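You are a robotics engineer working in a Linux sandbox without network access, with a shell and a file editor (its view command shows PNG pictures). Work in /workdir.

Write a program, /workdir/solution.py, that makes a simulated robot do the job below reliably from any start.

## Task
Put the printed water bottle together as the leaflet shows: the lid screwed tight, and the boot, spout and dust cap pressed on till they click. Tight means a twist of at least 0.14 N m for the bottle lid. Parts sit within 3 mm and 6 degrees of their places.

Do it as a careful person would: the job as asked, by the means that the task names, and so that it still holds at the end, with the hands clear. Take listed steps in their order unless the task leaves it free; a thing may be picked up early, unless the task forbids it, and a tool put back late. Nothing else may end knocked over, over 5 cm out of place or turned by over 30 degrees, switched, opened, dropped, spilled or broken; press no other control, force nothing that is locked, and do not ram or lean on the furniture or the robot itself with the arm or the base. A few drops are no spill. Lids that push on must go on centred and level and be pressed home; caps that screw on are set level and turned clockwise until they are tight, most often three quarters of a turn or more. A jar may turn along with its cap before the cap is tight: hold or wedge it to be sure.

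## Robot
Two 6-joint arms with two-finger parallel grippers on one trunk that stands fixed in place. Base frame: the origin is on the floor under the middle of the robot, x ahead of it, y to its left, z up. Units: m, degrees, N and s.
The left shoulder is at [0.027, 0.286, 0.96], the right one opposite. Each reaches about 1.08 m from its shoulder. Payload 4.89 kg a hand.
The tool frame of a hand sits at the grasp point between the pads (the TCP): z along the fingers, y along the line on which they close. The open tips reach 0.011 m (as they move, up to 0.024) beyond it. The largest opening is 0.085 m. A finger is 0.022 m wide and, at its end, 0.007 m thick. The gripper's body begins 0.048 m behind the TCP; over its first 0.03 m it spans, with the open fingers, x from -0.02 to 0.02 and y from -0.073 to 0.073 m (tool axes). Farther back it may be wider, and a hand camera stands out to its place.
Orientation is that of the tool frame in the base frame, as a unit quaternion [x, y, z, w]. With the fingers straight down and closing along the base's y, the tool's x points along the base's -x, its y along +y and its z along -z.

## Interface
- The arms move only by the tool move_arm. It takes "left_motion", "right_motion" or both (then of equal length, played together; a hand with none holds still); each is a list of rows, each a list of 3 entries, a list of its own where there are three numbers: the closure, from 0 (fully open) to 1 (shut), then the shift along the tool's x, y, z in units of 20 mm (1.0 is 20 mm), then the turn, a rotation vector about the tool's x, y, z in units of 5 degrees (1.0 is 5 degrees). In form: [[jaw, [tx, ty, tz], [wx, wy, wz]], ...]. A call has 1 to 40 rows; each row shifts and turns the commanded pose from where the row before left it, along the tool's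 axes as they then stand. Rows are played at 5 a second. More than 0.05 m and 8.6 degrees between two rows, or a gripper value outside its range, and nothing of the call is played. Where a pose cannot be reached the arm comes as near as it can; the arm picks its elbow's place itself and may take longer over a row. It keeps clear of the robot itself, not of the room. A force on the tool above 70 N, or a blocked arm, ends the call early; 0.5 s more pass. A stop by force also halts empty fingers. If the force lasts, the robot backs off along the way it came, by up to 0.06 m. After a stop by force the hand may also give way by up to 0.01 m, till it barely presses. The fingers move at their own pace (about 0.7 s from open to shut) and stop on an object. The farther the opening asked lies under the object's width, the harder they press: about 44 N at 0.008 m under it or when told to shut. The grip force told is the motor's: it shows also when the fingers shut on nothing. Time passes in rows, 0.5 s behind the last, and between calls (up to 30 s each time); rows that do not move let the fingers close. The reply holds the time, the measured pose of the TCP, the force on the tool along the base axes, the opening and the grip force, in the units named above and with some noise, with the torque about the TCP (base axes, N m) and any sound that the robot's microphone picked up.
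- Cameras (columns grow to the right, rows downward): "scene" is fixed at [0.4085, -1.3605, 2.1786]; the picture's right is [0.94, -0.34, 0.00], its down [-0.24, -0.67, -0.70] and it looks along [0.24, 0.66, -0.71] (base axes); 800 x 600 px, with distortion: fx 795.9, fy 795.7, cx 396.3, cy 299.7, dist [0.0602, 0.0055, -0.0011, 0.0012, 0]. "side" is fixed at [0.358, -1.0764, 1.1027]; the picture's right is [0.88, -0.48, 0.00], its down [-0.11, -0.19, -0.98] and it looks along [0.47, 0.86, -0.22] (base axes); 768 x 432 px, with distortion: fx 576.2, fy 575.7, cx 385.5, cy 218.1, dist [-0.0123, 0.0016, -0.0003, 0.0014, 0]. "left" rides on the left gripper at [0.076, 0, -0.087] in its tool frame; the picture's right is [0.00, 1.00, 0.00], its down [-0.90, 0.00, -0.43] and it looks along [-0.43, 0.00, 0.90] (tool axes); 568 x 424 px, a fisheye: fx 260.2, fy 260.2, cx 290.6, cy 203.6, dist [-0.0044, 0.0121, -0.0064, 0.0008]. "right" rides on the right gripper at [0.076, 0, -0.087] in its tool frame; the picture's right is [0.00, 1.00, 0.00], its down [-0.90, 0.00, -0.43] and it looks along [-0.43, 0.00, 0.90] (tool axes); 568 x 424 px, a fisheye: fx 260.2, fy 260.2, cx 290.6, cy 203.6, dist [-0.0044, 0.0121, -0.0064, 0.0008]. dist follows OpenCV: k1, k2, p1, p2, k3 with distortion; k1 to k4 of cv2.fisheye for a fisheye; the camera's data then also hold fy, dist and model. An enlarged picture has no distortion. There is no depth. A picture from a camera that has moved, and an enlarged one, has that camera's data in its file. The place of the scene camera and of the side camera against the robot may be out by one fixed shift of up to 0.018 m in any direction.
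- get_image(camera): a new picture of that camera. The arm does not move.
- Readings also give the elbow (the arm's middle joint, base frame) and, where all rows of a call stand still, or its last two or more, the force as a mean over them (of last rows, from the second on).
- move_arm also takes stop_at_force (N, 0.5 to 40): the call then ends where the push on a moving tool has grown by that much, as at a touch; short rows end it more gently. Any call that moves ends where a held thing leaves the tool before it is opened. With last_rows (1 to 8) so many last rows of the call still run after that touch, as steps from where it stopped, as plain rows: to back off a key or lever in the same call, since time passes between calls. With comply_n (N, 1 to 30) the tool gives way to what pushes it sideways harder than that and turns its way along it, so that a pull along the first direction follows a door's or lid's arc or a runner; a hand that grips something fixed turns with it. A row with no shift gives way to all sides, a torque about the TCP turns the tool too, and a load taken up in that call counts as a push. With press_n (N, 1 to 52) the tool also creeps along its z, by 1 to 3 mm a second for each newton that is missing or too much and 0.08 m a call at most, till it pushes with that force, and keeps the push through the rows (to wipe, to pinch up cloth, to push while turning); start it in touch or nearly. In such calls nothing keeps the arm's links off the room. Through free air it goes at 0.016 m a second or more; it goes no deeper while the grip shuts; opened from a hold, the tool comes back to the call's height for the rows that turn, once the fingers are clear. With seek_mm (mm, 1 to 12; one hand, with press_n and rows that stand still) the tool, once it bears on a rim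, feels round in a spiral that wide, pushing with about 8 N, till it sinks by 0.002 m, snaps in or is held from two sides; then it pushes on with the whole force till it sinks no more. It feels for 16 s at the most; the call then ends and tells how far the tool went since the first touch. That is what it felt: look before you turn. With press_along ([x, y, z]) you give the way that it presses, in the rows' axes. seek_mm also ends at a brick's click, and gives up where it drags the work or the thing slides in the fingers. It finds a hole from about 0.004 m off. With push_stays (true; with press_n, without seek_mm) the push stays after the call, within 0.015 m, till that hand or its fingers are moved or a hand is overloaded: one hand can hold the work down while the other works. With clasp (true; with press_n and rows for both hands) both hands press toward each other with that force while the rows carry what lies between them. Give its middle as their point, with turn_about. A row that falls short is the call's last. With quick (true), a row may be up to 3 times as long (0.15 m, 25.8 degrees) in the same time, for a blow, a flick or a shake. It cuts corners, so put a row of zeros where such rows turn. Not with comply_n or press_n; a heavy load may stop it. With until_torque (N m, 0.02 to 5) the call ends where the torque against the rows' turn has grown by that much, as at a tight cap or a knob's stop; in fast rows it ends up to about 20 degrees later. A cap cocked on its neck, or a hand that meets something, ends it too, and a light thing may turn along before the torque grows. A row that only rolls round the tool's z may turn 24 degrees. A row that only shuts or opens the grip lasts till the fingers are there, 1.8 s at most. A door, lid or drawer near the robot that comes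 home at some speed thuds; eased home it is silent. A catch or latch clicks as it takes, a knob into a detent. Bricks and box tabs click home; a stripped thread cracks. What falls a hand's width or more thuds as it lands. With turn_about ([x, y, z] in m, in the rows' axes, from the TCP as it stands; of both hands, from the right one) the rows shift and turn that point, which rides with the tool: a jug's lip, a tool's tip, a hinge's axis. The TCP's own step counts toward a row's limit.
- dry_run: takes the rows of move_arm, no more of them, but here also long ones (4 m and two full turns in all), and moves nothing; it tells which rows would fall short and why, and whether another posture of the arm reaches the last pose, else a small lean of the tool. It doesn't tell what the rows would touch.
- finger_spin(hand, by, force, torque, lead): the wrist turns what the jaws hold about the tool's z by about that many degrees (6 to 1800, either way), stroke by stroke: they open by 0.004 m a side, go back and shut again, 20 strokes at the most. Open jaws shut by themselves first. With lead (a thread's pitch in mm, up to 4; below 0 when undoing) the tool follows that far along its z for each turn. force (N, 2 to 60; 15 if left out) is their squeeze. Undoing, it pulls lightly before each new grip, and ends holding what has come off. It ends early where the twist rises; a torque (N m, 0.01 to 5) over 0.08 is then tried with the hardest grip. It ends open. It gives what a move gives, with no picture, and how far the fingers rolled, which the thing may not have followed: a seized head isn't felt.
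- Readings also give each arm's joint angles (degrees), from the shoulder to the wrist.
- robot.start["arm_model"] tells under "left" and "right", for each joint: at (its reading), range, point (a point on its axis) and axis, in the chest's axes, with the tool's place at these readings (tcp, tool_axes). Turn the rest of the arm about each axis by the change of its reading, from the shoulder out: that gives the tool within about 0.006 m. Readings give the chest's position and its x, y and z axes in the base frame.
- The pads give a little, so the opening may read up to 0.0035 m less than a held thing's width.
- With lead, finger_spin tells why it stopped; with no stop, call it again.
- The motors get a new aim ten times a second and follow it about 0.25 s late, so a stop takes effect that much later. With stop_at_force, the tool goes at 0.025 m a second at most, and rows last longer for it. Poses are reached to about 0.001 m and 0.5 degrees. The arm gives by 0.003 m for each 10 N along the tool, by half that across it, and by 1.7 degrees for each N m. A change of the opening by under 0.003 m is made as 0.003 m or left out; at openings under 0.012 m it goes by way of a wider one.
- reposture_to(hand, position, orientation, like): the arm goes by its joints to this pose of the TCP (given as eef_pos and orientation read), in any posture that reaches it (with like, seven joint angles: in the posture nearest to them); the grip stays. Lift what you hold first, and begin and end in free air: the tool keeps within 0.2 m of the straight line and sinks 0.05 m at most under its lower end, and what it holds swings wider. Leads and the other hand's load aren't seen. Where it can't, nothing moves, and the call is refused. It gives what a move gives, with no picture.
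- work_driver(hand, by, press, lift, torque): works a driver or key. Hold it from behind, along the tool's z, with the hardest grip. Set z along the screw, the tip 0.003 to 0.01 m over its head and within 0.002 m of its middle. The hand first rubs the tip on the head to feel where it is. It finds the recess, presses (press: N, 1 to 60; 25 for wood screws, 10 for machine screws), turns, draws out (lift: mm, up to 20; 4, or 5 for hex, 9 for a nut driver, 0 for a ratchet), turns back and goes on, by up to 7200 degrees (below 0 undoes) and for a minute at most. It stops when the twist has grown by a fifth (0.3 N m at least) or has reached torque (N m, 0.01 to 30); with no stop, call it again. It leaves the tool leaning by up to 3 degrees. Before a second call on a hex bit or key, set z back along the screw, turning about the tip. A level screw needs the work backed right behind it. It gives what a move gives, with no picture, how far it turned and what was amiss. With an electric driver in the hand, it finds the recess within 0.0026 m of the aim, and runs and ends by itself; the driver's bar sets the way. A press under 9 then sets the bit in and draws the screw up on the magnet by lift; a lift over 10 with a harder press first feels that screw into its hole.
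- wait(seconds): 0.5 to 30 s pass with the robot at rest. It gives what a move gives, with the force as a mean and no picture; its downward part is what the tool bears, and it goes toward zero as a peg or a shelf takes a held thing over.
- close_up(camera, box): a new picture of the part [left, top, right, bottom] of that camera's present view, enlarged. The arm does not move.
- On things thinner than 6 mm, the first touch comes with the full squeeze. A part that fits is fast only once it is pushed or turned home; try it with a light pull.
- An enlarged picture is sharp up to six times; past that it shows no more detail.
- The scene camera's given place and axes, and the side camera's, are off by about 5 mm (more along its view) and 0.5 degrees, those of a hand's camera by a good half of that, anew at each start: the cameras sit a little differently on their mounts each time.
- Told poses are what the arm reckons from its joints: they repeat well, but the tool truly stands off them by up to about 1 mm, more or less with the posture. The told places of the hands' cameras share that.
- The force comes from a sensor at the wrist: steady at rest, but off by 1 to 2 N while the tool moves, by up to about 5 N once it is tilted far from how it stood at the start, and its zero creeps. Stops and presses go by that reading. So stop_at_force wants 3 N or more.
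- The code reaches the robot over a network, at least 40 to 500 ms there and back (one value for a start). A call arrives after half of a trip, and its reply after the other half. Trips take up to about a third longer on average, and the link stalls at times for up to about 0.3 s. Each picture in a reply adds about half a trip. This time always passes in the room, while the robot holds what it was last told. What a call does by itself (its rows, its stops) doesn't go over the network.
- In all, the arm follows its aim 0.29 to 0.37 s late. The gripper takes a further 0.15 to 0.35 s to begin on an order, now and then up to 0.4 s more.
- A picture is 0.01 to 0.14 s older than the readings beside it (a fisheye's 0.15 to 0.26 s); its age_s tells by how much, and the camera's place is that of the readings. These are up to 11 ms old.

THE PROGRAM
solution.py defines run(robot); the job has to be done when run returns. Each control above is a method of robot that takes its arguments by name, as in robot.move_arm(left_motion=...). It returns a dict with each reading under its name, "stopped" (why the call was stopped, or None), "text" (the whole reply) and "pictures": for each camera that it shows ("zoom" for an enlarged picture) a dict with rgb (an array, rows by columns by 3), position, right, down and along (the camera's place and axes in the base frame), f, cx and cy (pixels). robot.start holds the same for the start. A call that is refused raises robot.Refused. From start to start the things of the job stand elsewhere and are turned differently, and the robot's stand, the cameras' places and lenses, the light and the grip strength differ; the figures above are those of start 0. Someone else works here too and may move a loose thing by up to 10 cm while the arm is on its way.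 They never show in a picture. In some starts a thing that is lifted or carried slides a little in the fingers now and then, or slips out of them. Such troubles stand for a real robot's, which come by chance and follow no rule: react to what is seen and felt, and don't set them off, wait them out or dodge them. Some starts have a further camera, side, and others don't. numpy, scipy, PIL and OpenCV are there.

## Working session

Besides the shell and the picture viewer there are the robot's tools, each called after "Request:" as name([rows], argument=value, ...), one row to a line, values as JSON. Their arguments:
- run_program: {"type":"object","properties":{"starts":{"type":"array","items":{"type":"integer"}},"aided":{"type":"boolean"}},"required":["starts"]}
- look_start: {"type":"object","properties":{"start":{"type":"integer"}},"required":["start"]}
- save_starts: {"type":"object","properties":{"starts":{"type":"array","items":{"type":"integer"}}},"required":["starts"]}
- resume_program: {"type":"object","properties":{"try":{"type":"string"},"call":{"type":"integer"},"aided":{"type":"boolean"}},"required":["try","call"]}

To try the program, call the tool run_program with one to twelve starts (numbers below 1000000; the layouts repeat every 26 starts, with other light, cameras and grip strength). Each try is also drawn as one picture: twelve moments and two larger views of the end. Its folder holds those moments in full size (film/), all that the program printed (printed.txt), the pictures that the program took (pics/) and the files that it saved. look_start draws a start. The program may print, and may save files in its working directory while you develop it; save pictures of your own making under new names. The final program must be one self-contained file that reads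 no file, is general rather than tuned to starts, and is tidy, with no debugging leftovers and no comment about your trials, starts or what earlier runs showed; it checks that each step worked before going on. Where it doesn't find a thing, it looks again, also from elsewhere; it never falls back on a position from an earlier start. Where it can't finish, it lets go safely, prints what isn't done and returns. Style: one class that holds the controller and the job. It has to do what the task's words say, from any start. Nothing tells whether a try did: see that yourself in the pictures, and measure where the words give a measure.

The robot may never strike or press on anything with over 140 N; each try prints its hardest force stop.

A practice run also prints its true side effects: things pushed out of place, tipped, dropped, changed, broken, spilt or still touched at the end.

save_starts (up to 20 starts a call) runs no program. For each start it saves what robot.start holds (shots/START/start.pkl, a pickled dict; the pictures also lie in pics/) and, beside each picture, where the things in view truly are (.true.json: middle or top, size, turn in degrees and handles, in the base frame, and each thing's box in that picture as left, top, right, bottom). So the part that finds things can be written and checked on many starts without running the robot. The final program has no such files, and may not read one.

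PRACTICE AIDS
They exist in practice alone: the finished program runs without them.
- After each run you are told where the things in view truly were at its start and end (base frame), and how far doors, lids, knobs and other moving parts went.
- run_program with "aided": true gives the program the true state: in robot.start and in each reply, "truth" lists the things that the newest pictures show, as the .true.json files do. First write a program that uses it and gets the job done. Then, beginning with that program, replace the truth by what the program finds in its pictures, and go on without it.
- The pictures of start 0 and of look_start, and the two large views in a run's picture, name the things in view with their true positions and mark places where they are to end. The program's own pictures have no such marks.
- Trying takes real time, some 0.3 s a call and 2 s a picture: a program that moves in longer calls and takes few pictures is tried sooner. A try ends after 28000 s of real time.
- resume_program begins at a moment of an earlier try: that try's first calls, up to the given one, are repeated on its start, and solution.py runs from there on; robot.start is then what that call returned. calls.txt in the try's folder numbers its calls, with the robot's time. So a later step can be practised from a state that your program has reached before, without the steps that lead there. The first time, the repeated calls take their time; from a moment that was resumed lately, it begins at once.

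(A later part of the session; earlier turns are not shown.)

```bash
cd /workdir && cat src/d_arms.py; sed -n 1,300p src/e_job.py
```

```text
# ---------------------------------------------------------------- the arms

def read_arm(start, name):
    """An arm's joints and its camera's mount and lens, from what the robot tells at the start."""
    model, shot = start["arm_model"][name], start["pictures"][name]
    chest, axes = np.array(start["chest position"]), np.array(start["chest axes"])
    used = np.any(model["axis"], 1)
    arm = Rec(name=name, used=used, at=np.radians(model["at"])[used], range=np.radians(model["range"])[used],
              point=chest + np.array(model["point"])[used] @ axes, axis=unit(np.array(model["axis"])[used] @ axes),
              tcp=chest + np.array(model["tcp"]) @ axes,
              tool=frame(np.array(model["tool_axes"][2]) @ axes, np.array(model["tool_axes"][0]) @ axes),
              opening=0.085, fix=np.zeros(6), white=None, f=shot["f"], centre=np.array([shot["cx"], shot["cy"]]),
              size=shot["rgb"].shape[1::-1])
    arm.wrist = arm.point[4] + arm.axis[4] * ((arm.tcp - arm.point[4]) @ arm.axis[4])
    arm.eye = (np.array(shot["position"]) - arm.tcp) @ arm.tool
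    arm.mount = arm.tool.T @ frame(shot["along"], np.array(shot["right"]))
    return arm


def forward(arm, joints):
    """The tool's place and axes, and the places of the joints, at these joint angles."""
    axes, shift, places = np.eye(3), STILL, []
    for point, axis, change in zip(arm.point, arm.axis, joints - arm.at):
        places.append(axes @ point + shift)
        axes = axes @ turn(axis * change)
        shift = places[-1] - axes @ point
    return axes @ arm.tcp + shift, axes @ arm.tool, np.array(places)


def inverse(arm, place, axes):
    """Joint angles for a pose, with the elbow up and the wrist as at the start; None if out of reach."""
    point, axis = arm.point, arm.axis
    whole = axes @ arm.tool.T
    wrist = place + whole @ (arm.wrist - arm.tcp)
    out, was = flat(wrist - point[0]), flat(arm.wrist - point[0])
    aside = was @ axis[1]
    if length(out) < 2 * abs(aside) or abs(unit(np.cross(out, UP)) @ axes[:, 2]) > 0.8:
        return None
    q0 = angle_about(axis[0], unit(was - aside * axis[1]) * np.sqrt(out @ out - aside ** 2) + aside * axis[1], out)
    back = turn(-axis[0] * q0)
    wrist, whole = point[0] + back @ (wrist - point[0]), back @ whole
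    second = unit(np.cross(axis[1], whole @ axis[5])) * np.sign(np.cross(axis[1], axis[5]) @ axis[4])
    pitch = angle_about(axis[1], axis[4], second)
    plane = np.eye(3) - np.outer(axis[1], axis[1])
    goal = plane @ (wrist - turn(axis[1] * pitch) @ (arm.wrist - point[3]) - point[1])
    upper, fore = plane @ (point[2] - point[1]), plane @ (point[3] - point[2])
    bend = (goal @ goal - upper @ upper - fore @ fore) / (2 * length(upper) * length(fore))
    if abs(bend) > 1:
        return None
    q2 = np.arccos(bend) - angle_about(axis[1], upper, fore)
    q1 = angle_about(axis[1], upper + turn(axis[1] * q2) @ fore, goal)
    whole = turn(-axis[1] * pitch) @ whole
    q4 = angle_about(axis[4], axis[5], whole @ axis[5])
    q5 = angle_about(axis[5], axis[4], turn(-axis[4] * q4) @ whole @ axis[4])
    joints = arm.at + [q0, q1, q2 * (axis[2] @ axis[1]), (pitch - q1 - q2) * (axis[3] @ axis[1]), q4, q5]
    middle, half = arm.range.mean(1), np.diff(arm.range)[:, 0] / 2
    joints = (joints - middle + np.pi) % (2 * np.pi) - np.pi + middle
    return joints if np.all(np.abs(joints - middle) < half - np.radians([3, 3, 10, 3, 3, 3])) else None


def rows_between(poses):
    """The shifts and turns, along the tool's own axes, that lead through the poses."""
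    return [((b[0] - a[0]) @ a[1], turn_vector(a[1].T @ b[1])) for a, b in zip(poses, poses[1:])]


def joint_path(arm, start, goal):
    """Joint angles from after the start to the goal, each at most a row from the one before."""
    count = 1
    while True:
        path = np.linspace(start, goal, count + 1)
        rows = rows_between([forward(arm, joints) for joints in path])
        worst = max(max(length(shift) / 0.044, length(swing) / np.radians(8)) for shift, swing in rows)
        if worst <= 1:
            return list(path[1:]) if worst > 0.01 else []
        count = max(count + 1, int(count * worst))


def box_points(low, high, gap):
    sides = [np.linspace(a, b, int(abs(b - a) / gap) + 2) for a, b in zip(low, high)]
    return np.stack(np.meshgrid(*sides), -1).reshape(-1, 3) * MM


@lru_cache(None)
def hand_boxes(opening):
    """Points that fill the boxes round a hand at this opening (mm): fingers, palm, camera and wrist."""
    tip, y = tip_reach(opening * MM) / MM, opening / 2
    finger = [box_points((-11, y, tip - 38), (11, y + 7.5, tip), 8),
              box_points((-14, y + 3, tip - 44), (14, y + 15, tip - 6), 10),
              box_points((-20, y + 5, -48), (20, y + 27, tip - 32), 14)]
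    return [*finger, *(box * [1, -1, 1] for box in finger), box_points((-20, -73, -80), (20, 73, -48), 16),
            box_points((35, -24, -130), (100, 24, -68), 18), box_points((-45, -45, -200), (38, 45, -78), 24)]


def hand_points(opening):
    return np.vstack(hand_boxes(round(opening / MM)))


# ---------------------------------------------------------------- the job

CELL = 4 * MM                                   # of the map of the bench
CELLS = np.stack(np.meshgrid(np.arange(0.5, 1.15, CELL), np.arange(-0.85, 0.7, CELL), [0]), -1)[:, :, 0]
SAFE = 0.195                                    # nothing loose stands this high on the bench
STAND_OFF = 0.055
TWIST = 0.25                                    # N m; the lid is tight from 0.14 on


class Assembler:
    """The controller of the two arms, and the job.

    A step that fails raises RuntimeError; the part is then looked for anew and tried again.
    """

    def __init__(self, robot):
        self.robot, self.state = robot, robot.start
        self.arms = [read_arm(robot.start, name) for name in ("left", "right")]
        self.table = 0.74                       # a bench's usual height, till this one is measured
        self.boards = self.seen = np.zeros(CELLS.shape[:2], bool)
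        self.fixtures = []                      # what stands about and has to be kept clear of
        self.guesses = {}                       # by name, where each loose part may be, the likeliest first
        self.mounted, self.foot = [], None      # the parts that are together, and where they stand
        self.held = self.grip = None            # the part in the hand, in the tool's frame, and how it is held
        self.fast = False                       # whether the present part has clicked or is screwed tight
        self.doubt = 0                          # how much chance goes into the choice of a grip
        self.random = np.random.default_rng(0)

    # ------------------------------------------------------------ moving

    def reading(self, name):
        return np.array(self.state[f"{self.arm.name}_{name}"])

    def pose(self):
        return self.reading("eef_pos"), Rotation.from_quat(self.reading("orientation")).as_matrix()

    def joints(self):
        return np.radians(self.reading("joint angles"))[self.arm.used]

    def play(self, rows, rest=0, **options):
        """Plays shifts and turns, then rows at rest. Tells why they were stopped, if they were."""
        jaw = float(np.clip(1 - self.arm.opening / 0.085, 0, 1))
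        rows = [[jaw, (shift / 0.02).tolist(), (np.degrees(swing) / 5).tolist()]
                for shift, swing in rows + [(STILL, STILL)] * rest]
        for first in range(0, len(rows), 40):
            self.state = self.robot.move_arm(**{self.arm.name + "_motion": rows[first:first + 40]}, **options)
            stopped = self.state["stopped"] or ""
            if self.held and ("left the tool" in stopped or self.reading("width") < self.grip.ask + MM):
                part, self.held = self.held.part, None
                self.guesses[part.name] = []
                raise RuntimeError(f"the {part.name} slipped out of the fingers")
            if stopped:
                return stopped
        return None

    def set_jaws(self, opening):
        self.arm.opening = opening
        self.play([], rest=1)

    def line(self, place, axes, step=0.03, **options):
        start, start_axes = self.pose()
        swing = turn_vector(start_axes.T @ axes)
        count = int(max(length(place - start) / step, length(swing) / np.radians(8))) + 1
        poses = [(start + (place - start) * share, start_axes @ turn(swing * share))
                 for share in np.linspace(0, 1, count + 1)]
        return self.play(rows_between(poses), **options)

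    def settle(self, place, axes):
        """Brings the tool to a pose close by, as exactly as the joints allow."""
        for _ in range(4):
            if length(flat(place - self.pose()[0])) < 0.3 * MM:
                break
            self.line(place, axes, rest=1)

    def back_off(self, far=STAND_OFF):
        place, axes = self.pose()
        self.line(*self.within_reach(place - axes[:, 2] * far, axes))

    def within_reach(self, place, axes):
        """The pose, drawn toward the shoulder as far as the arm needs."""
        for shift in np.arange(0, 0.3, 0.005):
            nearer = place + unit(flat(self.arm.point[0] - place)) * shift
            if inverse(self.arm, nearer, axes) is not None:
                return nearer, axes
        raise RuntimeError("a place is out of reach")

    def homeward(self, place):
        """The heading from a place to the shoulder."""
        return np.degrees(np.arctan2(*(self.arm.point[0] - place)[1::-1]))

    def stack(self):
        return [pose_of(part, self.foot + UP * part.seat) for part in self.mounted]

    def things(self, but=None):
        loose = [poses[0] for poses in self.guesses.values() if poses]
        return [thing for thing in self.fixtures + self.stack() + loose if thing.part is not but]

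    def gaps(self, joints, body, things):
        """How far the wrist and the points of a body on the tool stay above the bench, and from the things."""
        place, axes, places = forward(self.arm, joints)
        points = np.vstack([place + body @ axes.T, places[3:]])
        bulk = np.append(np.zeros(len(body)), [0.06] * 3)
        floor = self.table + BOARD * pick(self.boards, (points - CELLS[0, 0])[:, :2] / CELL)
        return (points[:, 2] - bulk - floor).min(), min([1] + [(distance(t, points) - bulk).min() for t in things])

    def travel(self, place, axes, low=False):
        """Goes to a pose by a way that is clear: high over everything, or with a load as low as can be."""
        body = np.vstack([hand_points(self.arm.opening), *([skin(self.held)] if self.held else [])])
        things, routes = self.things(), []
        for height in (0.04, 0.08, 0.12, 0.16, 0.2) if low or self.held else (SAFE, SAFE + 0.05):
            stops = [self.within_reach(end + UP * max(0, self.table + height - end[2] - (body @ tool[2]).min()), tool)
                     for end, tool in (self.pose(), (place, axes))]
            stops = [self.joints(), *(inverse(self.arm, *stop) for stop in stops + [(place, axes)])]
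            if stops[-1] is None:
                raise RuntimeError("a place is out of reach")
            path = [joints for ends in zip(stops, stops[1:]) for joints in joint_path(self.arm, *ends)] or stops[-1:]
            gaps = np.array([min(self.gaps(joints, body, things)) for joints in path])
            routes.append((((1 - np.minimum(gaps / 0.03, 1)) ** 2).sum() + 2 * height, gaps.min(), path))
            if gaps.min() > 0.03:
                break
        _, gap, path = min(routes, key=lambda route: route[0])
        poses = [self.pose(), *(forward(self.arm, joints) for joints in path[:-1]), (place, axes)]
        stopped = self.play(rows_between(poses), rest=2, **({} if gap > 0 else {"stop_at_force": 8}))
        if stopped or length(self.pose()[0] - place) > 0.01:
            raise RuntimeError("the arm didn't get to its place")

    def park(self):
        self.arm.opening = 0.085
        self.travel(np.array([0.5, 1.2 * self.arm.point[0, 1], self.table + 0.3]), down(180))

    def use(self, arm):
        if arm is not self.arm:
            self.park()
            self.arm = arm

    # ------------------------------------------------------------ looking

    def snap(self, target, radius):
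        """An enlarged view round a place, from the hand's camera."""
        arm, (place, axes) = self.arm, self.pose()
        ray = ((target - place) @ axes - arm.eye) @ arm.mount
        spot = arm.centre + arm.f * unit(ray[:2]) * np.arctan2(length(ray[:2]), ray[2])
        spot = np.clip(spot, 20, np.array(arm.size) - 20)
        half = max(47, arm.f * np.arcsin(min(0.7, radius / length(ray))))
        box = np.round([*np.maximum(spot - half, 0), *np.minimum(spot + half, arm.size)]).astype(int)
        shot = self.robot.close_up(camera=arm.name, box=box.tolist())["pictures"]["zoom"]
        image = cv2.GaussianBlur(shot["rgb"].astype(np.float32), (0, 0), 0.9)
        if arm.white is None:
            arm.white = np.median(image.reshape(-1, 3), 0)
        things = [thing for thing in self.fixtures if thing.part is BLOCK] + self.stack()
        view = corrected(Rec(hand=arm.name, place=place, tool=axes, eye=np.array(shot["position"]),
                             axes=frame(shot["along"], np.array(shot["right"])), f=shot["f"],
                             centre=np.array([shot["cx"], shot["cy"]]), image=image, maps={},
                             logs=np.log(image / arm.white + 0.04), things=things), arm.fix)
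        mask = np.pad(np.ones(np.subtract(image.shape[:2], 12), np.uint8), 6)
        for points in hand_boxes(round(self.reading("width") / MM))[:7]:
            corners = np.clip(project(view, place + points @ axes.T), -9999, 9999).astype(np.int32)
            cv2.fillConvexPoly(mask, cv2.convexHull(corners), 0)
        view.open = mask > 0
        return view

    def survey(self, parts):
        """Looks over the whole bench with both hands, maps the boards and notes where the parts may be."""
        views, x = [], 0.8 - 0.07 * self.random.random() * min(self.doubt, 1)
        for arm in sorted(self.arms, key=lambda arm: arm is not self.arm):
            self.use(arm)
            arm.opening = 0.085
            for y in (0.06, 0.24, 0.42) if arm.name == "left" else (-0.08, -0.26, -0.44, -0.62):
                self.travel(np.array([x, y, self.table + 0.3]), down(180))
                views.append(self.snap(np.array([x, y, self.table]), 0.2))
        pixels = [project(view, CELLS + UP * (self.table + BOARD / 2)) for view in views]
        seen = sum(pick(view.open, spots) for view, spots in zip(views, pixels))
        wood = sum(pick(colour_map(view, "wood") * view.open, spots) for view, spots in zip(views, pixels))
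        wood = cv2.morphologyEx((wood > 0.4 * seen).astype(np.uint8), cv2.MORPH_OPEN, np.ones((5, 5)))
        self.seen, self.boards = seen > 0, cv2.dilate(wood, np.ones((3, 3))) > 0
        found = [pose for part in parts for pose in candidates(part, views, self.table, 5)
                 if pose.share > 0.15 and 0.55 < pose.middle[0] < 1.08]
        for part in parts:
            self.guesses[part.name] = [
                pose for pose in found if pose.part is part and not any(
                    other.part.colour == part.colour and other.share > pose.share
                    and length(other.middle - pose.middle) < 0.025 for other in found)]

    def look(self, guess):
        """The exact pose of a part near where it is guessed to be, seen from several sides; None if it isn't there."""
        part, views = guess.part, []
        far = [length(flat(guess.middle - arm.point[0])) - 0.07 * (arm is self.arm and self.on_stack(guess))
               for arm in self.arms]
        self.use(self.arms[np.argmin(far)])
        self.arm.opening = 0.085
        above = flat(guess.middle) + UP * (self.table + SAFE + 0.012)
        for offset in (-30, 30, 85, -85):
            self.travel(*self.within_reach(above, down(self.homeward(above) + offset)))
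            views.append(self.snap(guess.middle, max(part.girth, part.height / 2) + 0.025))
            if len(views) > 1:
                pose = fit(part, guess.base, guess.axis, views, (8, 5, 3, 2, 1.5))
                if pose.share < 0.75:
                    pose = max([pose, *candidates(part, views, lowest(guess), 2)], key=lambda pose: pose.score)
                pose = fit(part, pose.base, pose.axis, views, (2, 1.5, 1.2), 1.5 * MM)
                if pose.share > (0.3 if part is BOTTLE else 0.5):
                    return changed(pose, views=views)
                if not patches(part, views, lowest(guess)):
                    break
        return None

    def locate(self, part):
        """Finds a part: where it was last seen or put, else anywhere on the bench."""
        for _ in range(3):
            for guess in self.guesses.get(part.name, [])[:3]:
                pose = self.look(guess)
                if pose:
                    self.guesses[part.name] = [pose]
                    return pose
            self.survey([part])
            self.doubt += 0.5
        raise LookupError(f"the {part.name} can't be found")

    def feel_table(self):
        """The height of the bench beside the boot, as the shut fingers feel it."""
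        self.arm.opening = 0
        place = self.free_spots(None, self.foot, [self.arm])[0] + UP * tip_reach(0)
        axes = down(self.homeward(place))
        self.travel(place + UP * 0.015, axes)
        if not self.line(place - UP * 0.012, axes, step=0.002, stop_at_force=4):
            raise RuntimeError("the bench isn't where it seems to be")
        height = self.pose()[0][2] - tip_reach(0)
        self.back_off()
        return height

    def calibrate(self):
        """Measures the height of the bench, how the hand's camera sits, and with that the boot's place."""
        self.table = self.arm.table = self.feel_table()
        self.foot, views = flat(self.foot) + UP * self.table, []
        self.arm.opening = 0.085
        for yaw, tilt, height in ((0, 20, 0.08), (130, 0, 0.05), (70, 0, 0.2), (0, -20, 0.08), (-50, 0, 0.05),
                                  (-110, 0, 0.2)):
            axes = down(self.homeward(self.foot) + yaw) @ turn(LEFT * np.radians(tilt))
            self.travel(self.foot - axes[:, 2] * height, axes, low=True)
            views.append(self.snap(self.foot + UP * BOOT.height / 2, 0.048))
        fix, foot, share = calibration(self.foot, views)
        if share < 0.4:
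            raise RuntimeError("the boot isn't where it was put")
        self.arm.fix, self.foot = self.arm.fix + fix, foot

    def measure_held(self, *views):
        """Measures how the part lies in the hand."""
        part = self.held.part
        views = [*views, self.snap(from_tool(self.held, *self.pose()).middle, max(part.radius, part.height / 2) + 0.014)]
        views = [changed(view, eye=(view.eye - view.place) @ view.tool, axes=view.tool.T @ view.axes, things=[])
                 for view in views]
        poses = [fit(part, self.held.base, self.held.axis, views, reaches, 1.5 * MM, give=(3 * MM, MM, 2 * MM, 6))
                 for reaches in ((3, 2, 1.5, 1), (10, 7, 5, 3, 2, 1.5, 1))]
        pose = max(poses, key=lambda pose: pose.score)
        if pose.share > 0.2:
            self.held = pose

    # ------------------------------------------------------------ picking up and putting down

    def free_spots(self, part, near, arms):
        """Places on the bare bench that these arms reach at ease, the best first."""
        taken = self.boards | ~self.seen
        cells = CELLS + UP * self.table
        for thing in self.things(but=part):
            taken |= length(flat(cells - thing.middle)) < thing.part.girth + thing.part.height / 2 * length(flat(thing.axis))
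        room = cv2.distanceTransform((~taken).astype(np.uint8), cv2.DIST_L2, 5) * CELL
        cost = length(flat(cells - near)) + 10 * np.maximum(0.085 - room, 0) + 10 * np.maximum(0.71 - cells[..., 0], 0)
        cost += 10 * np.maximum(np.max([length(flat(cells - arm.point[0])) for arm in arms], 0) - 0.82, 0)
        if self.mounted:
            cost += 10 * np.maximum(0.17 - length(flat(cells - self.foot)), 0)
        spots = []
        for _ in range(3):
            spots.append(cells[np.unravel_index(np.argmin(cost), cost.shape)])
            cost += length(cells - spots[-1]) < 0.06
        return spots

    def plan_put(self, part, held, opening, spots):
        """How to put a held part down as upright as can be, as (cost, the tool's pose, the part's); or None."""
        body, things, plans = np.vstack([hand_points(opening), hand_points(min(2 * part.radius, opening))]), self.things(but=part), []
        rights_itself = 0.75 * np.degrees(np.arctan2(part.radius, part.height / 2))
        for lean in (lean for lean in (0, 25, 45, 90) if lean == 90 or lean < rights_itself):
            for rank, spot in enumerate(spots):
                for yaw in range(-150, 180, 30):
                    side = heading(self.homeward(spot) + yaw - 90)
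                    axis = turn(side * np.radians(np.copysign(lean, -held.axis[0]))) @ UP
                    base = spot - flat(axis) * part.height / 2
                    base = base + UP * (self.table - lowest(pose_of(part, base, axis)))
                    place, axes = tool_pose(held, base, axis, side)
                    joints = inverse(self.arm, place, axes)
                    if joints is not None and inverse(self.arm, place + UP * 0.04 - axes[:, 2] * STAND_OFF, axes) is not None:
                        above, beside = self.gaps(joints, body, things)
                        if above > 0.5 * MM and beside > 0.01:
                            cost = lean / 25 + (angle(axes[:, 2], -UP) / 60) ** 2 + rank * 0.3 + ramp(beside, 0.04, 0.01)
                            cost += 0.5 * abs(joints[5]) / np.pi - 0.5 * axis @ heading(self.homeward(spot))
                            plans.append((cost, (place, axes), pose_of(part, base, axis)))
                if plans:
                    return min(plans, key=lambda plan: plan[0])
        return None
```

```bash
cd /workdir && sed -n 301,700p src/e_job.py; cat dev/tail.py
```

```text
    def put_spots(self, pose):
        if pose.part is BOOT:
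            return [self.foot]
        return self.free_spots(pose.part, (2 * pose.middle + self.foot) / 3, [self.arm])

    def is_final(self, part, grip):
        """Whether a part that is held so can go straight to its seat."""
        return part is STRAW or (part is not BOOT and grip.tilt == 0)

    def plan_grip(self, pose):
        """The best grip on a part, and the direction in which the fingers close on it."""
        part, things, spots = pose.part, self.things(but=pose.part), self.put_spots(pose)
        level = np.cross(UP, pose.axis) if angle(pose.axis, UP) > 1 else AHEAD
        sides = heading(np.arange(0, 360, 15)) @ frame(pose.axis, level).T
        if part is LOOP:
            sides = sides[np.abs(sides @ eye_heading(pose, pose.views)) < 0.45]
        best = (np.inf, None, None)
        for grip in sorted(part.grips, key=lambda grip: (abs(grip.tilt), grip.rank)):
            final = self.is_final(part, grip)
            fixed = 3 * (not final) + abs(grip.tilt) / 90 + 0.5 * grip.rank
            body, options = np.vstack([hand_points(grip.opening), hand_points(grip.width)]), []
            for side in sides if fixed < best[0] else ():
                place, axes = tool_pose(grip, pose.base, pose.axis, side)
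                tilt = angle(axes[:, 2], -UP)
                if tilt > 70 or (body @ axes[2]).min() + place[2] < lowest(pose) + 0.5 * MM:
                    continue
                way = [inverse(self.arm, place + shift, axes)
                       for shift in (STILL, -axes[:, 2] * 0.025, -axes[:, 2] * STAND_OFF, UP * STAND_OFF)]
                if any(joints is None for joints in way):
                    continue
                above, beside = np.min([self.gaps(joints, body, things) for joints in way[:3]], 0)
                if above > 0 and beside > 0:
                    cost = fixed + 4 * ramp(beside, 0.015, 0) ** 2 + (tilt / 60) ** 2 + 2 * abs(side[2])
                    cost += 0.4 * abs(way[0][5]) / np.pi + ramp(abs(way[0][5]), 2.7, 3) + self.doubt * self.random.random()
                    options.append((cost, side))
            if options:
                cost, side = min(options, key=lambda option: option[0])
                if not final and cost < best[0]:
                    cost += (self.plan_put(part, grip, grip.opening, spots) or [np.inf])[0]
                best = min(best, (cost, grip, side), key=lambda option: option[0])
        if best[1] is None:
            raise RuntimeError(f"there is no room for the fingers at the {part.name}")
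        return best[1:]

    def grasp(self, pose):
        part = pose.part
        if angle(pose.axis, UP) < 2.5 and part is not STRAW:
            pose = changed(pose, axis=UP, base=pose.middle - UP * part.height / 2)
        grip, side = self.plan_grip(pose)
        place, axes = tool_pose(grip, pose.base, pose.axis, side)
        self.arm.opening = grip.opening
        self.travel(place - axes[:, 2] * STAND_OFF, axes)
        view = self.snap(pose.middle, max(part.radius, part.height / 2) + 0.012)
        again = fit(part, pose.base, pose.axis, [view], (3, 2, 1.5), give=(MM, MM, 0.3 * MM, 0.5))
        if again.share < 0.3 * pose.share:
            raise RuntimeError(f"the {part.name} has been moved")
        place = place + again.middle - pose.middle
        self.line(place, axes, step=0.005, stop_at_force=4)
        if length(self.pose()[0] - place) > 3 * MM:
            self.back_off()
            raise RuntimeError(f"the fingers met something at the {part.name}")
        self.set_jaws(grip.ask)
        if not max(grip.ask + 1.2 * MM, grip.width - 5 * MM) < self.reading("width") < grip.width + 4 * MM:
            self.set_jaws(grip.opening)
            self.back_off()
            raise RuntimeError(f"the fingers missed the {part.name}")
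        self.held, self.grip, self.guesses[part.name] = pose_of(part, grip.base, grip.axis), grip, []

    def lift(self):
        place, axes = self.pose()
        self.line(place + UP * (STAND_OFF if self.held.part is STRAW else 0.03), axes, step=0.012, rest=1)
        if self.held.part is not BOOT:          # which goes out of round in the fingers
            self.measure_held()

    def let_go(self, guess):
        """Opens the fingers and draws them away; the part is then expected at the guess."""
        self.held, self.guesses[guess.part.name] = None, [guess]
        self.set_jaws(self.grip.opening)
        self.back_off()

    def put_down(self):
        part = self.held.part
        plan = self.plan_put(part, self.held, self.grip.opening, self.put_spots(from_tool(self.held, *self.pose())))
        if plan is None:
            place, axes = self.pose()
            place = place + UP * (self.table - lowest(from_tool(self.held, place, axes)))
            plan = None, (place, axes), from_tool(self.held, place, axes)
        _, (place, axes), pose = plan
        self.travel(place + UP * 0.025, axes)
        self.line(place - UP * 0.012, axes, step=0.004, stop_at_force=4)
        self.let_go(pose if angle(pose.axis, UP) > 60 else pose_of(part, flat(pose.base) + UP * self.table))

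    # ------------------------------------------------------------ putting together

    def on_stack(self, pose):
        return self.foot is not None and length(flat(pose.middle - self.foot)) < 0.012

    def is_home(self, pose):
        part = pose.part
        if part is BOOT:
            return length(flat(pose.base - self.foot)) < 0.03 and angle(pose.axis, UP) < 8
        top = pose.base + pose.axis * part.height - self.foot - UP * (part.seat + part.height)
        return (length(flat(top)) < 2.5 * MM and -6 * MM < top[2] < (6 if part is BOTTLE else 2) * MM and angle(pose.axis, UP) < 5
                and (self.fast or part not in (*CLICKING, LID)))

    def aim(self):
        """Brings the held part over its seat and measures both. Gives the direction in which the fingers close."""
        part, views = self.held.part, []
        top = max(thing.part.seat + thing.part.height for thing in self.stack())
        hover, home = self.foot + UP * (top + (0.025 if part is BOTTLE else 0.014)), self.homeward(self.foot)
        for offset in (0, 60, -60, 120, -120, 180):
            sides = heading(home + offset - 90 + np.array([-35, 35]))
            if all(inverse(self.arm, *tool_pose(self.held, hover, UP, side)) is not None for side in sides):
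                break
        for side in sorted(sides, key=lambda side: -side @ self.pose()[1][:, 1]):
            self.travel(*tool_pose(self.held, hover, UP, side))
            views.append(self.snap(self.foot + UP * part.rim, 0.042))
        self.measure_held(views[-1])
        for view in views:
            view.things.append(from_tool(self.held, view.place, view.tool))
        guide = fit(part.on, self.foot + UP * part.on.seat, UP, views, (6, 4, 2.5, 1.5, 1, 1), 1.5 * MM,
                    give=(0.01, 0.01, 0.5 * MM, 0.05))
        if guide.share < 0.25:
            raise RuntimeError(f"the {part.on.name} isn't where it was")
        self.foot = guide.base - UP * part.on.seat
        return side

    def lower(self, side):
        """Lowers the held part till it touches. Tells whether it has found its way in."""
        part = self.held.part
        place, axes = tool_pose(self.held, self.foot + UP * (part.rim + 3 * MM), UP, side)
        if not self.line(place, axes, step=0.004, rest=1, stop_at_force=4):
            self.settle(place, axes)
            place = self.pose()[0] - UP * (part.rim - part.seat + 6 * MM)
            self.line(place, axes, step=0.005 if part is STRAW else 0.002, stop_at_force=4)
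        return from_tool(self.held, *self.pose()).base[2] - self.foot[2] < part.entered

    def press(self):
        """Pushes straight down, ever harder, till something clicks."""
        along = (-UP @ self.pose()[1]).tolist()
        for force in (14, 26, 37, 48):
            self.play([], rest=7, press_n=force, press_along=along)
            if "snap" in str(self.state.get("heard")):
                self.fast = True
                break
        self.play([], rest=4, press_n=2, press_along=along)

    def seat(self):
        """Sets the held part onto the stack, and presses it on if it is one that clicks."""
        part = self.held.part
        for _ in range(3):
            if self.lower(self.aim()):
                break
            self.line(self.pose()[0] + UP * 0.014, self.pose()[1])
        else:
            raise RuntimeError(f"the {part.name} doesn't go in")
        if part in CLICKING:
            self.press()
        self.let_go(pose_of(part, self.foot + UP * (part.entered - 2 * MM if part is LID else part.seat)))

    def push_home(self, pose):
        """Presses on the top of a part that sits on the stack."""
        self.arm.opening = 0
        place = pose.base + pose.axis * pose.part.height + UP * tip_reach(self.arm.opening)
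        axes = down(self.homeward(place))
        self.travel(place + UP * 0.02, axes)
        self.line(place - UP * 0.004, axes, step=0.002, stop_at_force=4)
        self.press()
        self.fast = True
        self.back_off()

    def screw(self, pose):
        """Turns the lid tight, stroke by stroke. Pressing on it keeps the bottle from turning along."""
        grip, base = next(grip for grip in LID.grips if grip.tilt == 0), pose.base
        first, last = self.arm.range[5] + np.radians([10, -10])
        joints = inverse(self.arm, base, down(self.homeward(base)))
        side = forward(self.arm, np.append(joints[:5], first))[1][:, 1]
        place, axes = tool_pose(grip, base, UP, side)
        self.arm.opening = grip.opening
        self.travel(place + UP * 0.04, axes)
        for stroke in range(6):
            self.line(place, axes, step=0.005, stop_at_force=4)
            self.settle(place, axes)
            self.set_jaws(grip.ask)
            force = 30 if stroke < 3 else 45
            self.play([], rest=4, press_n=force)
            count = int((last - self.joints()[5]) / np.radians(10))
            stopped = self.play([(STILL, UP * np.radians(10))] * count, press_n=force, until_torque=TWIST)
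            self.fast = "torque" in (stopped or "")
            self.play([], rest=4, press_n=2)
            self.set_jaws(grip.opening)
            if stopped:
                break
            turned = self.joints()[5] - first
            self.play([(STILL, -UP * turned / 15)] * 15)
            sunk = min(PITCH * turned / (2 * np.pi), base[2] - self.foot[2] - LID.seat)
            base, place = base - UP * sunk, flat(self.pose()[0]) + UP * (place[2] - sunk)
        self.guesses[LID.name] = [pose_of(LID, self.foot + UP * LID.seat)]
        self.back_off()

    def work_on(self, pose):
        """Takes a part one step nearer to its seat."""
        part = pose.part
        started = (part is not BOOT and self.on_stack(pose) and angle(pose.axis, UP) < 6
                   and pose.base[2] - self.foot[2] < part.entered + MM)
        if started and part is LID:
            self.screw(pose)
        elif started and part is BOTTLE:
            self.grasp(pose)
            self.press()
            self.let_go(pose)
        elif started and part in CLICKING:
            self.push_home(pose)
        else:
            self.grasp(pose)
            self.lift()
            if self.is_final(part, self.grip):
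                self.seat()
            else:
                self.put_down()

    def mount(self, part):
        self.fast, self.doubt, trouble = False, 0, None
        for _ in range(12):
            try:
                pose = self.locate(part)
                if self.is_home(pose):
                    del self.guesses[part.name]
                    self.mounted.append(part)
                    if part is BOOT:
                        self.foot = pose.base
                    return
                self.work_on(pose)
            except RuntimeError as error:
                trouble = error
                print(f"{error}; trying again")
                self.doubt += 0.5
                if self.held:
                    self.put_down()
        raise LookupError(f"the {part.name} doesn't get to its place ({trouble})")

    def take_stock(self):
        """Finds the parts, and notes what stands beside them."""
        self.survey([part for part in PARTS if part not in self.mounted])
        parts = [poses[0] for poses in self.guesses.values() if poses]
        edge = np.max([pose.middle for pose in parts], 0)
        self.fixtures = [pose_of(TOTE, np.array([edge[0], edge[1] + 0.05 + TOTE.radius, self.table])),
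                         pose_of(LEAFLET, np.array([edge[0] + 0.1 + LEAFLET.radius, 0, self.table]))]
        self.fixtures += [pose_of(BLOCK, pose.base) for pose in parts if pose.part is STRAW and pose.axis[2] > 0.9]

    def assemble(self):
        self.arm = self.arms[1]
        self.park()
        self.take_stock()
        self.table = lowest(self.locate(BOOT))
        self.foot = self.free_spots(BOOT, np.array([0.75, 0, 0]), self.arms)[0]
        self.mount(BOOT)
        for arm in sorted(self.arms, key=lambda arm: arm is not self.arm):
            self.use(arm)
            self.calibrate()
        self.take_stock()
        for part in PARTS[1:]:
            self.mount(part)

    def run(self):
        try:
            self.assemble()
            print("The bottle is put together.")
        except (RuntimeError, LookupError, self.robot.Refused) as error:
            print(f"Not done: {', '.join(part.name for part in PARTS if part not in self.mounted)}, because {error}.")
        self.park()


def run(robot):
    Assembler(robot).run()


# ================= development only
import time, pickle, os, traceback
np.set_printoptions(suppress=True,linewidth=200,precision=4)
NAMES=dict(zip(['boot','bottle','carry loop','sealing ring','lid','straw','spout','dust cap'],['bottle boot','printed bottle','carry loop','sealing ring','bottle lid','drinking straw','drinking spout','dust cap']))
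LOG=open('log.txt','w'); T0=time.time(); TRUTH={}; N=[0]
def log(*a):
    print('%4d c%d'%(time.time()-T0,N[0]),*a,file=LOG); LOG.flush()
def mm(v): return '('+' '.join('%.1f'%(x/MM) for x in v)+')'
def overlay(view,poses,size=284):
    im=view.image; k=size/max(im.shape[:2])
    im=cv2.resize(np.clip(im*np.where(view.open,1.1,.7)[...,None],0,255).astype(np.uint8),None,fx=k,fy=k,interpolation=cv2.INTER_AREA)
    for q in poses:
        e=match(q.part,q.base,q.axis,view,1.2*MM,3*MM)
        for p,r,c,o in zip(project(view,e.points),e.rim,e.clear,e.off):
            ok=c>.4 and abs(o)<.6*MM
            cv2.circle(im,tuple(int(x) for x in ((p+.5)*k-.5)*8),8,((0,255,0) if r else (255,255,0)) if ok else (255,0,0),-1,cv2.LINE_AA,3)
    out=np.zeros((size,size,3),np.uint8); out[:im.shape[0],:im.shape[1]]=im[:size,:size]
    return out
def keep(tag,views,pose):
    os.makedirs('ov',exist_ok=True)
    name='ov/%03d_%s_%s'%(N[0],tag,pose.part.name.split()[-1])
    cv2.imwrite(name+'.jpg',np.hstack([overlay(v,[pose]) for v in views])[...,::-1])
    slim=[{k:([(t.part.name,t.base,t.axis) for t in x] if k=='things' else x) for k,x in vars(v).items() if k not in('image','logs','maps','open')} for v in views]
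    pickle.dump(dict(views=slim,part=pose.part.name,base=pose.base,axis=pose.axis,truth=TRUTH.get(NAMES[pose.part.name])),open(name+'.pkl','wb'))
def err(pose):
    t=TRUTH.get(NAMES[pose.part.name])
    if not t: return ''
    c=np.array(t['centre'])-(heading(t['yaw'])*.0135 if pose.part is LOOP else 0)
    return 'err%s tilt %.1f/%d'%(mm(pose.middle-c),angle(pose.axis,UP),t['tilt'])
class Spy:
    def __init__(s,r): s.r=r; s.start=r.start; s.Refused=r.Refused
    def __getattr__(s,n):
        def call(**k):
            N[0]+=1; r=getattr(s.r,n)(**k)
            for t in r.get('truth') or []: TRUTH[t['name']]=t
            if n=='close_up': s.shot=r['pictures']['zoom']
            if n=='move_arm':
                o={a:b for a,b in k.items() if 'motion' not in a and a!='press_along'}; h='left' if 'left_motion' in k else 'right'
                if o or r['stopped'] or r.get('heard'):
                    log('   .',o,mm(r[h+'_eef_pos']),'F',r[h+'_contact_force'],'Tz',r[h+'_ft_torque'][2],'w %.1f'%(r[h+'_width']/MM),(r['stopped'] or '')[:75],r.get('heard') or '')
            return r
        return call
_fit=fit; FITS=[]
def fit(part,base,axis,views,*a,**k):
    p=_fit(part,base,axis,views,*a,**k); p.used=views; FITS.append(p); del FITS[:-3]; return p
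_cal=calibration
def calibration(b,v):
    r=_cal(b,v); log('calib',mm(r[0][:3]),np.degrees(r[0][3:]).round(2),mm(r[1]),'share %.2f'%r[2],TRUTH.get('bottle boot',{}).get('centre'))
    keep('calib',[corrected(x,r[0]) for x in v],pose_of(BOOT,r[1])); return r
_print=print
def print(*a,**k):
    if 'file' not in k: log('!!',*a)
    _print(*a,**k)
class Dev(Assembler):
    def snap(s,t,r):
        v=super().snap(t,r); v.call=N[0]; v.nth=s.nth=getattr(s,'nth',-1)+1; v.white=s.arm.white; v.width=float(s.reading('width')); return v
    def survey(s,parts):
        super().survey(parts); log('survey')
        for p in parts:
            g=s.guesses[p.name]; log('   ',p.name,['%.2f'%q.share for q in g],g and mm(g[0].middle),g and err(g[0]))
        cv2.imwrite('map%03d.png'%N[0],(s.seen*100+s.boards*150).astype(np.uint8))
    def look(s,g):
        p=super().look(g); q=FITS[-1]; keep('look',q.used,q)
        log('look',g.part.name,s.arm.name,'OK' if p else 'NONE',len(q.used),mm(q.middle),'share %.2f'%q.share,err(q),'vs seat '+mm(q.base-s.foot-UP*q.part.seat) if s.on_stack(q) else ''); return p
    def plan_grip(s,pose):
        t=time.time(); g,side=super().plan_grip(pose); pl,ax=tool_pose(g,pose.base,pose.axis,side); j=inverse(s.arm,pl,ax)
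        log('grip tilt',g.tilt,'rank',g.rank,'tool tilt %.0f'%angle(ax[:,2],-UP),'q',np.degrees(j).round(),'gaps',mm(s.gaps(j,hand_points(g.opening),s.things(but=pose.part))),'%.1fs'%(time.time()-t)); return g,side
    def measure_held(s,*v):
        a=FITS[-1]; was=s.held
        super().measure_held(*v); q=max(FITS[-2:],key=lambda p:p.score); keep('held',q.used,q)
        log('held share %.2f'%q.share,'moved',mm(q.middle-was.middle),'axis',(q.axis-s.grip.axis).round(3),'w %.1f'%(s.reading('width')/MM),err(from_tool(q,*s.pose())))
    def grasp(s,pose):
        try: super().grasp(pose)
        finally:
            a=FITS[-1]; keep('stand',a.used,a); log('stand-off share %.2f'%a.share,err(a),'w %.1f'%(s.reading('width')/MM))
    def aim(s):
        was=s.foot
        try: return super().aim()
        finally:
            q=FITS[-1]
            if q.part is not (s.held and s.held.part): keep('aim',q.used,q); log('aim share %.2f'%q.share,'moved',mm(s.foot-was),err(q))
    def lower(s,side):
        r=super().lower(side); log('lower',r,mm(from_tool(s.held,*s.pose()).base-s.foot)); return r
    def put_down(s):
        log('put_down'); super().put_down(); log('   at',mm(s.guesses[s.doing.name][0].middle))
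    def mount(s,p):
        s.doing=p; log('==',p.name); super().mount(p)
def run(robot):
    d=Dev(Spy(robot))
    try: d.run()
    except Exception: print(traceback.format_exc()[-900:])
    log('end clock',d.state['clock'])
```

```bash
cd /workdir; ls; ls runs | tail -20; cat dev/off.py dev/ov.py dev/t1.py
```

```text
build.sh
dev
m1.png
old
pics
runs
shots
solution.py
src
start0
summ.py
tmp
018_start0
019_start0
020_start0
021_start0
022_start1
022_start2
022_start26
022_start3
022_start6
023_start26
024_start26
025_start26
026_start26
027_start26
028_start26
029_start26
030_start26
031_start11
031_start26
031_start3
import numpy as np, pickle, glob, time, os, sys
from PIL import Image
np.set_printoptions(suppress=True,linewidth=200,precision=3)
for f in sorted(glob.glob('/workdir/src/[a-e]_*.py')): exec(compile(open(f).read(),f,'exec'))
_t=open('/workdir/dev/tail.py').read(); exec(_t[_t.index('def mm('):_t.index('def keep(')])
BY={p.name:p for p in (*PARTS,BLOCK)}
import json
@lru_cache(None)
def shots(run): return [(f[:-4]+'png',json.load(open(f))) for f in sorted(glob.glob(run+'/pics/*_zoom.json'))]
def picture(run,v,tool):
    if hasattr(v,'nth'): return shots(run)[v.nth][0]
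    eye=v.place+v.tool@v.eye if tool else v.eye; ax=v.tool@v.axes if tool else v.axes
    return min(shots(run),key=lambda s:length(np.array(s[1]['position'])-eye)+length(np.array(s[1]['along'])-ax[:,2])+abs(s[1]['f']-v.f))[0]
def load(f):
    d=pickle.load(open(f,'rb')); run=f.split('/ov/')[0]; V=[]
    for v in d['views']:
        v=Rec(**v); rgb=np.array(Image.open(picture(run,v,'_held_' in f)).convert('RGB'))
        v.image=cv2.GaussianBlur(rgb.astype(np.float32),(0,0),.9); v.logs=np.log(v.image/v.white+.04); v.maps={}
        v.things=[pose_of(BY[n],b,a) for n,b,a in v.things]
        mask=np.pad(np.ones(np.subtract(rgb.shape[:2],12),np.uint8),6); tool='_held_' in f
        for pts in hand_boxes(round(v.width/MM))[:7]:
            cv2.fillConvexPoly(mask,cv2.convexHull(np.clip(project(v,pts if tool else v.place+pts@v.tool.T),-9999,9999).astype(np.int32)),0)
        v.open=mask>0; V.append(v)
    p=pose_of(BY[d['part']],d['base'],d['axis']); t=d['truth']
    p.true=t and np.array(t['centre'])-(heading(t['yaw'])*.0135 if p.part is LOOP else 0); p.tilt=t and t['tilt']
    return p,V
def files(run,pat): return sorted(glob.glob(f'/workdir/runs/{run}*/ov/{pat}.pkl'))
def sheet(ims,cols,name='/workdir/m1.png'):
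    ims=list(ims); ims+=[ims[0]*0]*(-len(ims)%cols)
    Image.fromarray(np.vstack([np.hstack(ims[i:i+cols]) for i in range(0,len(ims),cols)])).save(name)
import sys,glob,cv2,numpy as np
# ov.py run cols pattern... : tiles of overlays
run=glob.glob(f'/workdir/runs/{sys.argv[1]}*')[0]; cols=int(sys.argv[2]); tiles=[]
for pat in sys.argv[3:]:
    for f in sorted(glob.glob(f'{run}/ov/{pat}*.jpg')):
        im=cv2.imread(f); h=im.shape[0]
        for k in range(im.shape[1]//h):
            t=im[:,k*h:(k+1)*h].copy(); cv2.putText(t,f.split('/')[-1][:-4],(3,12),0,.4,(0,0,255),1,cv2.LINE_AA); tiles.append(t)
tiles+=[tiles[0]*0]*(-len(tiles)%cols)
cv2.imwrite('/workdir/m1.png',np.vstack([np.hstack(tiles[i:i+cols]) for i in range(0,len(tiles),cols)]))
from off import *
ims=[]
for f in files('030','*calib*'):
    p,V=load(f); print(f,p.base)
    for v in V:
        e=match(BOOT,p.base,UP,v,1*MM,1.5*MM); k=(e.clear>.5)&e.rim
        # residual shift of the whole outline, in the picture plane, and its size
        A=np.column_stack([e.across@v.axes[:,:2],np.ones(len(e.off))])[k]
        x=np.linalg.lstsq(A,e.off[k],rcond=None)[0]; print(k.sum(),mm(x),'rms %.2f'%(np.std(e.off[k]-A@x)/MM),'dist %.0f'%(length(v.eye-p.base)/MM), v.centre,v.f)
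    ims+=[overlay(v,[p]) for v in V[:4]]
sheet(ims,4)
```

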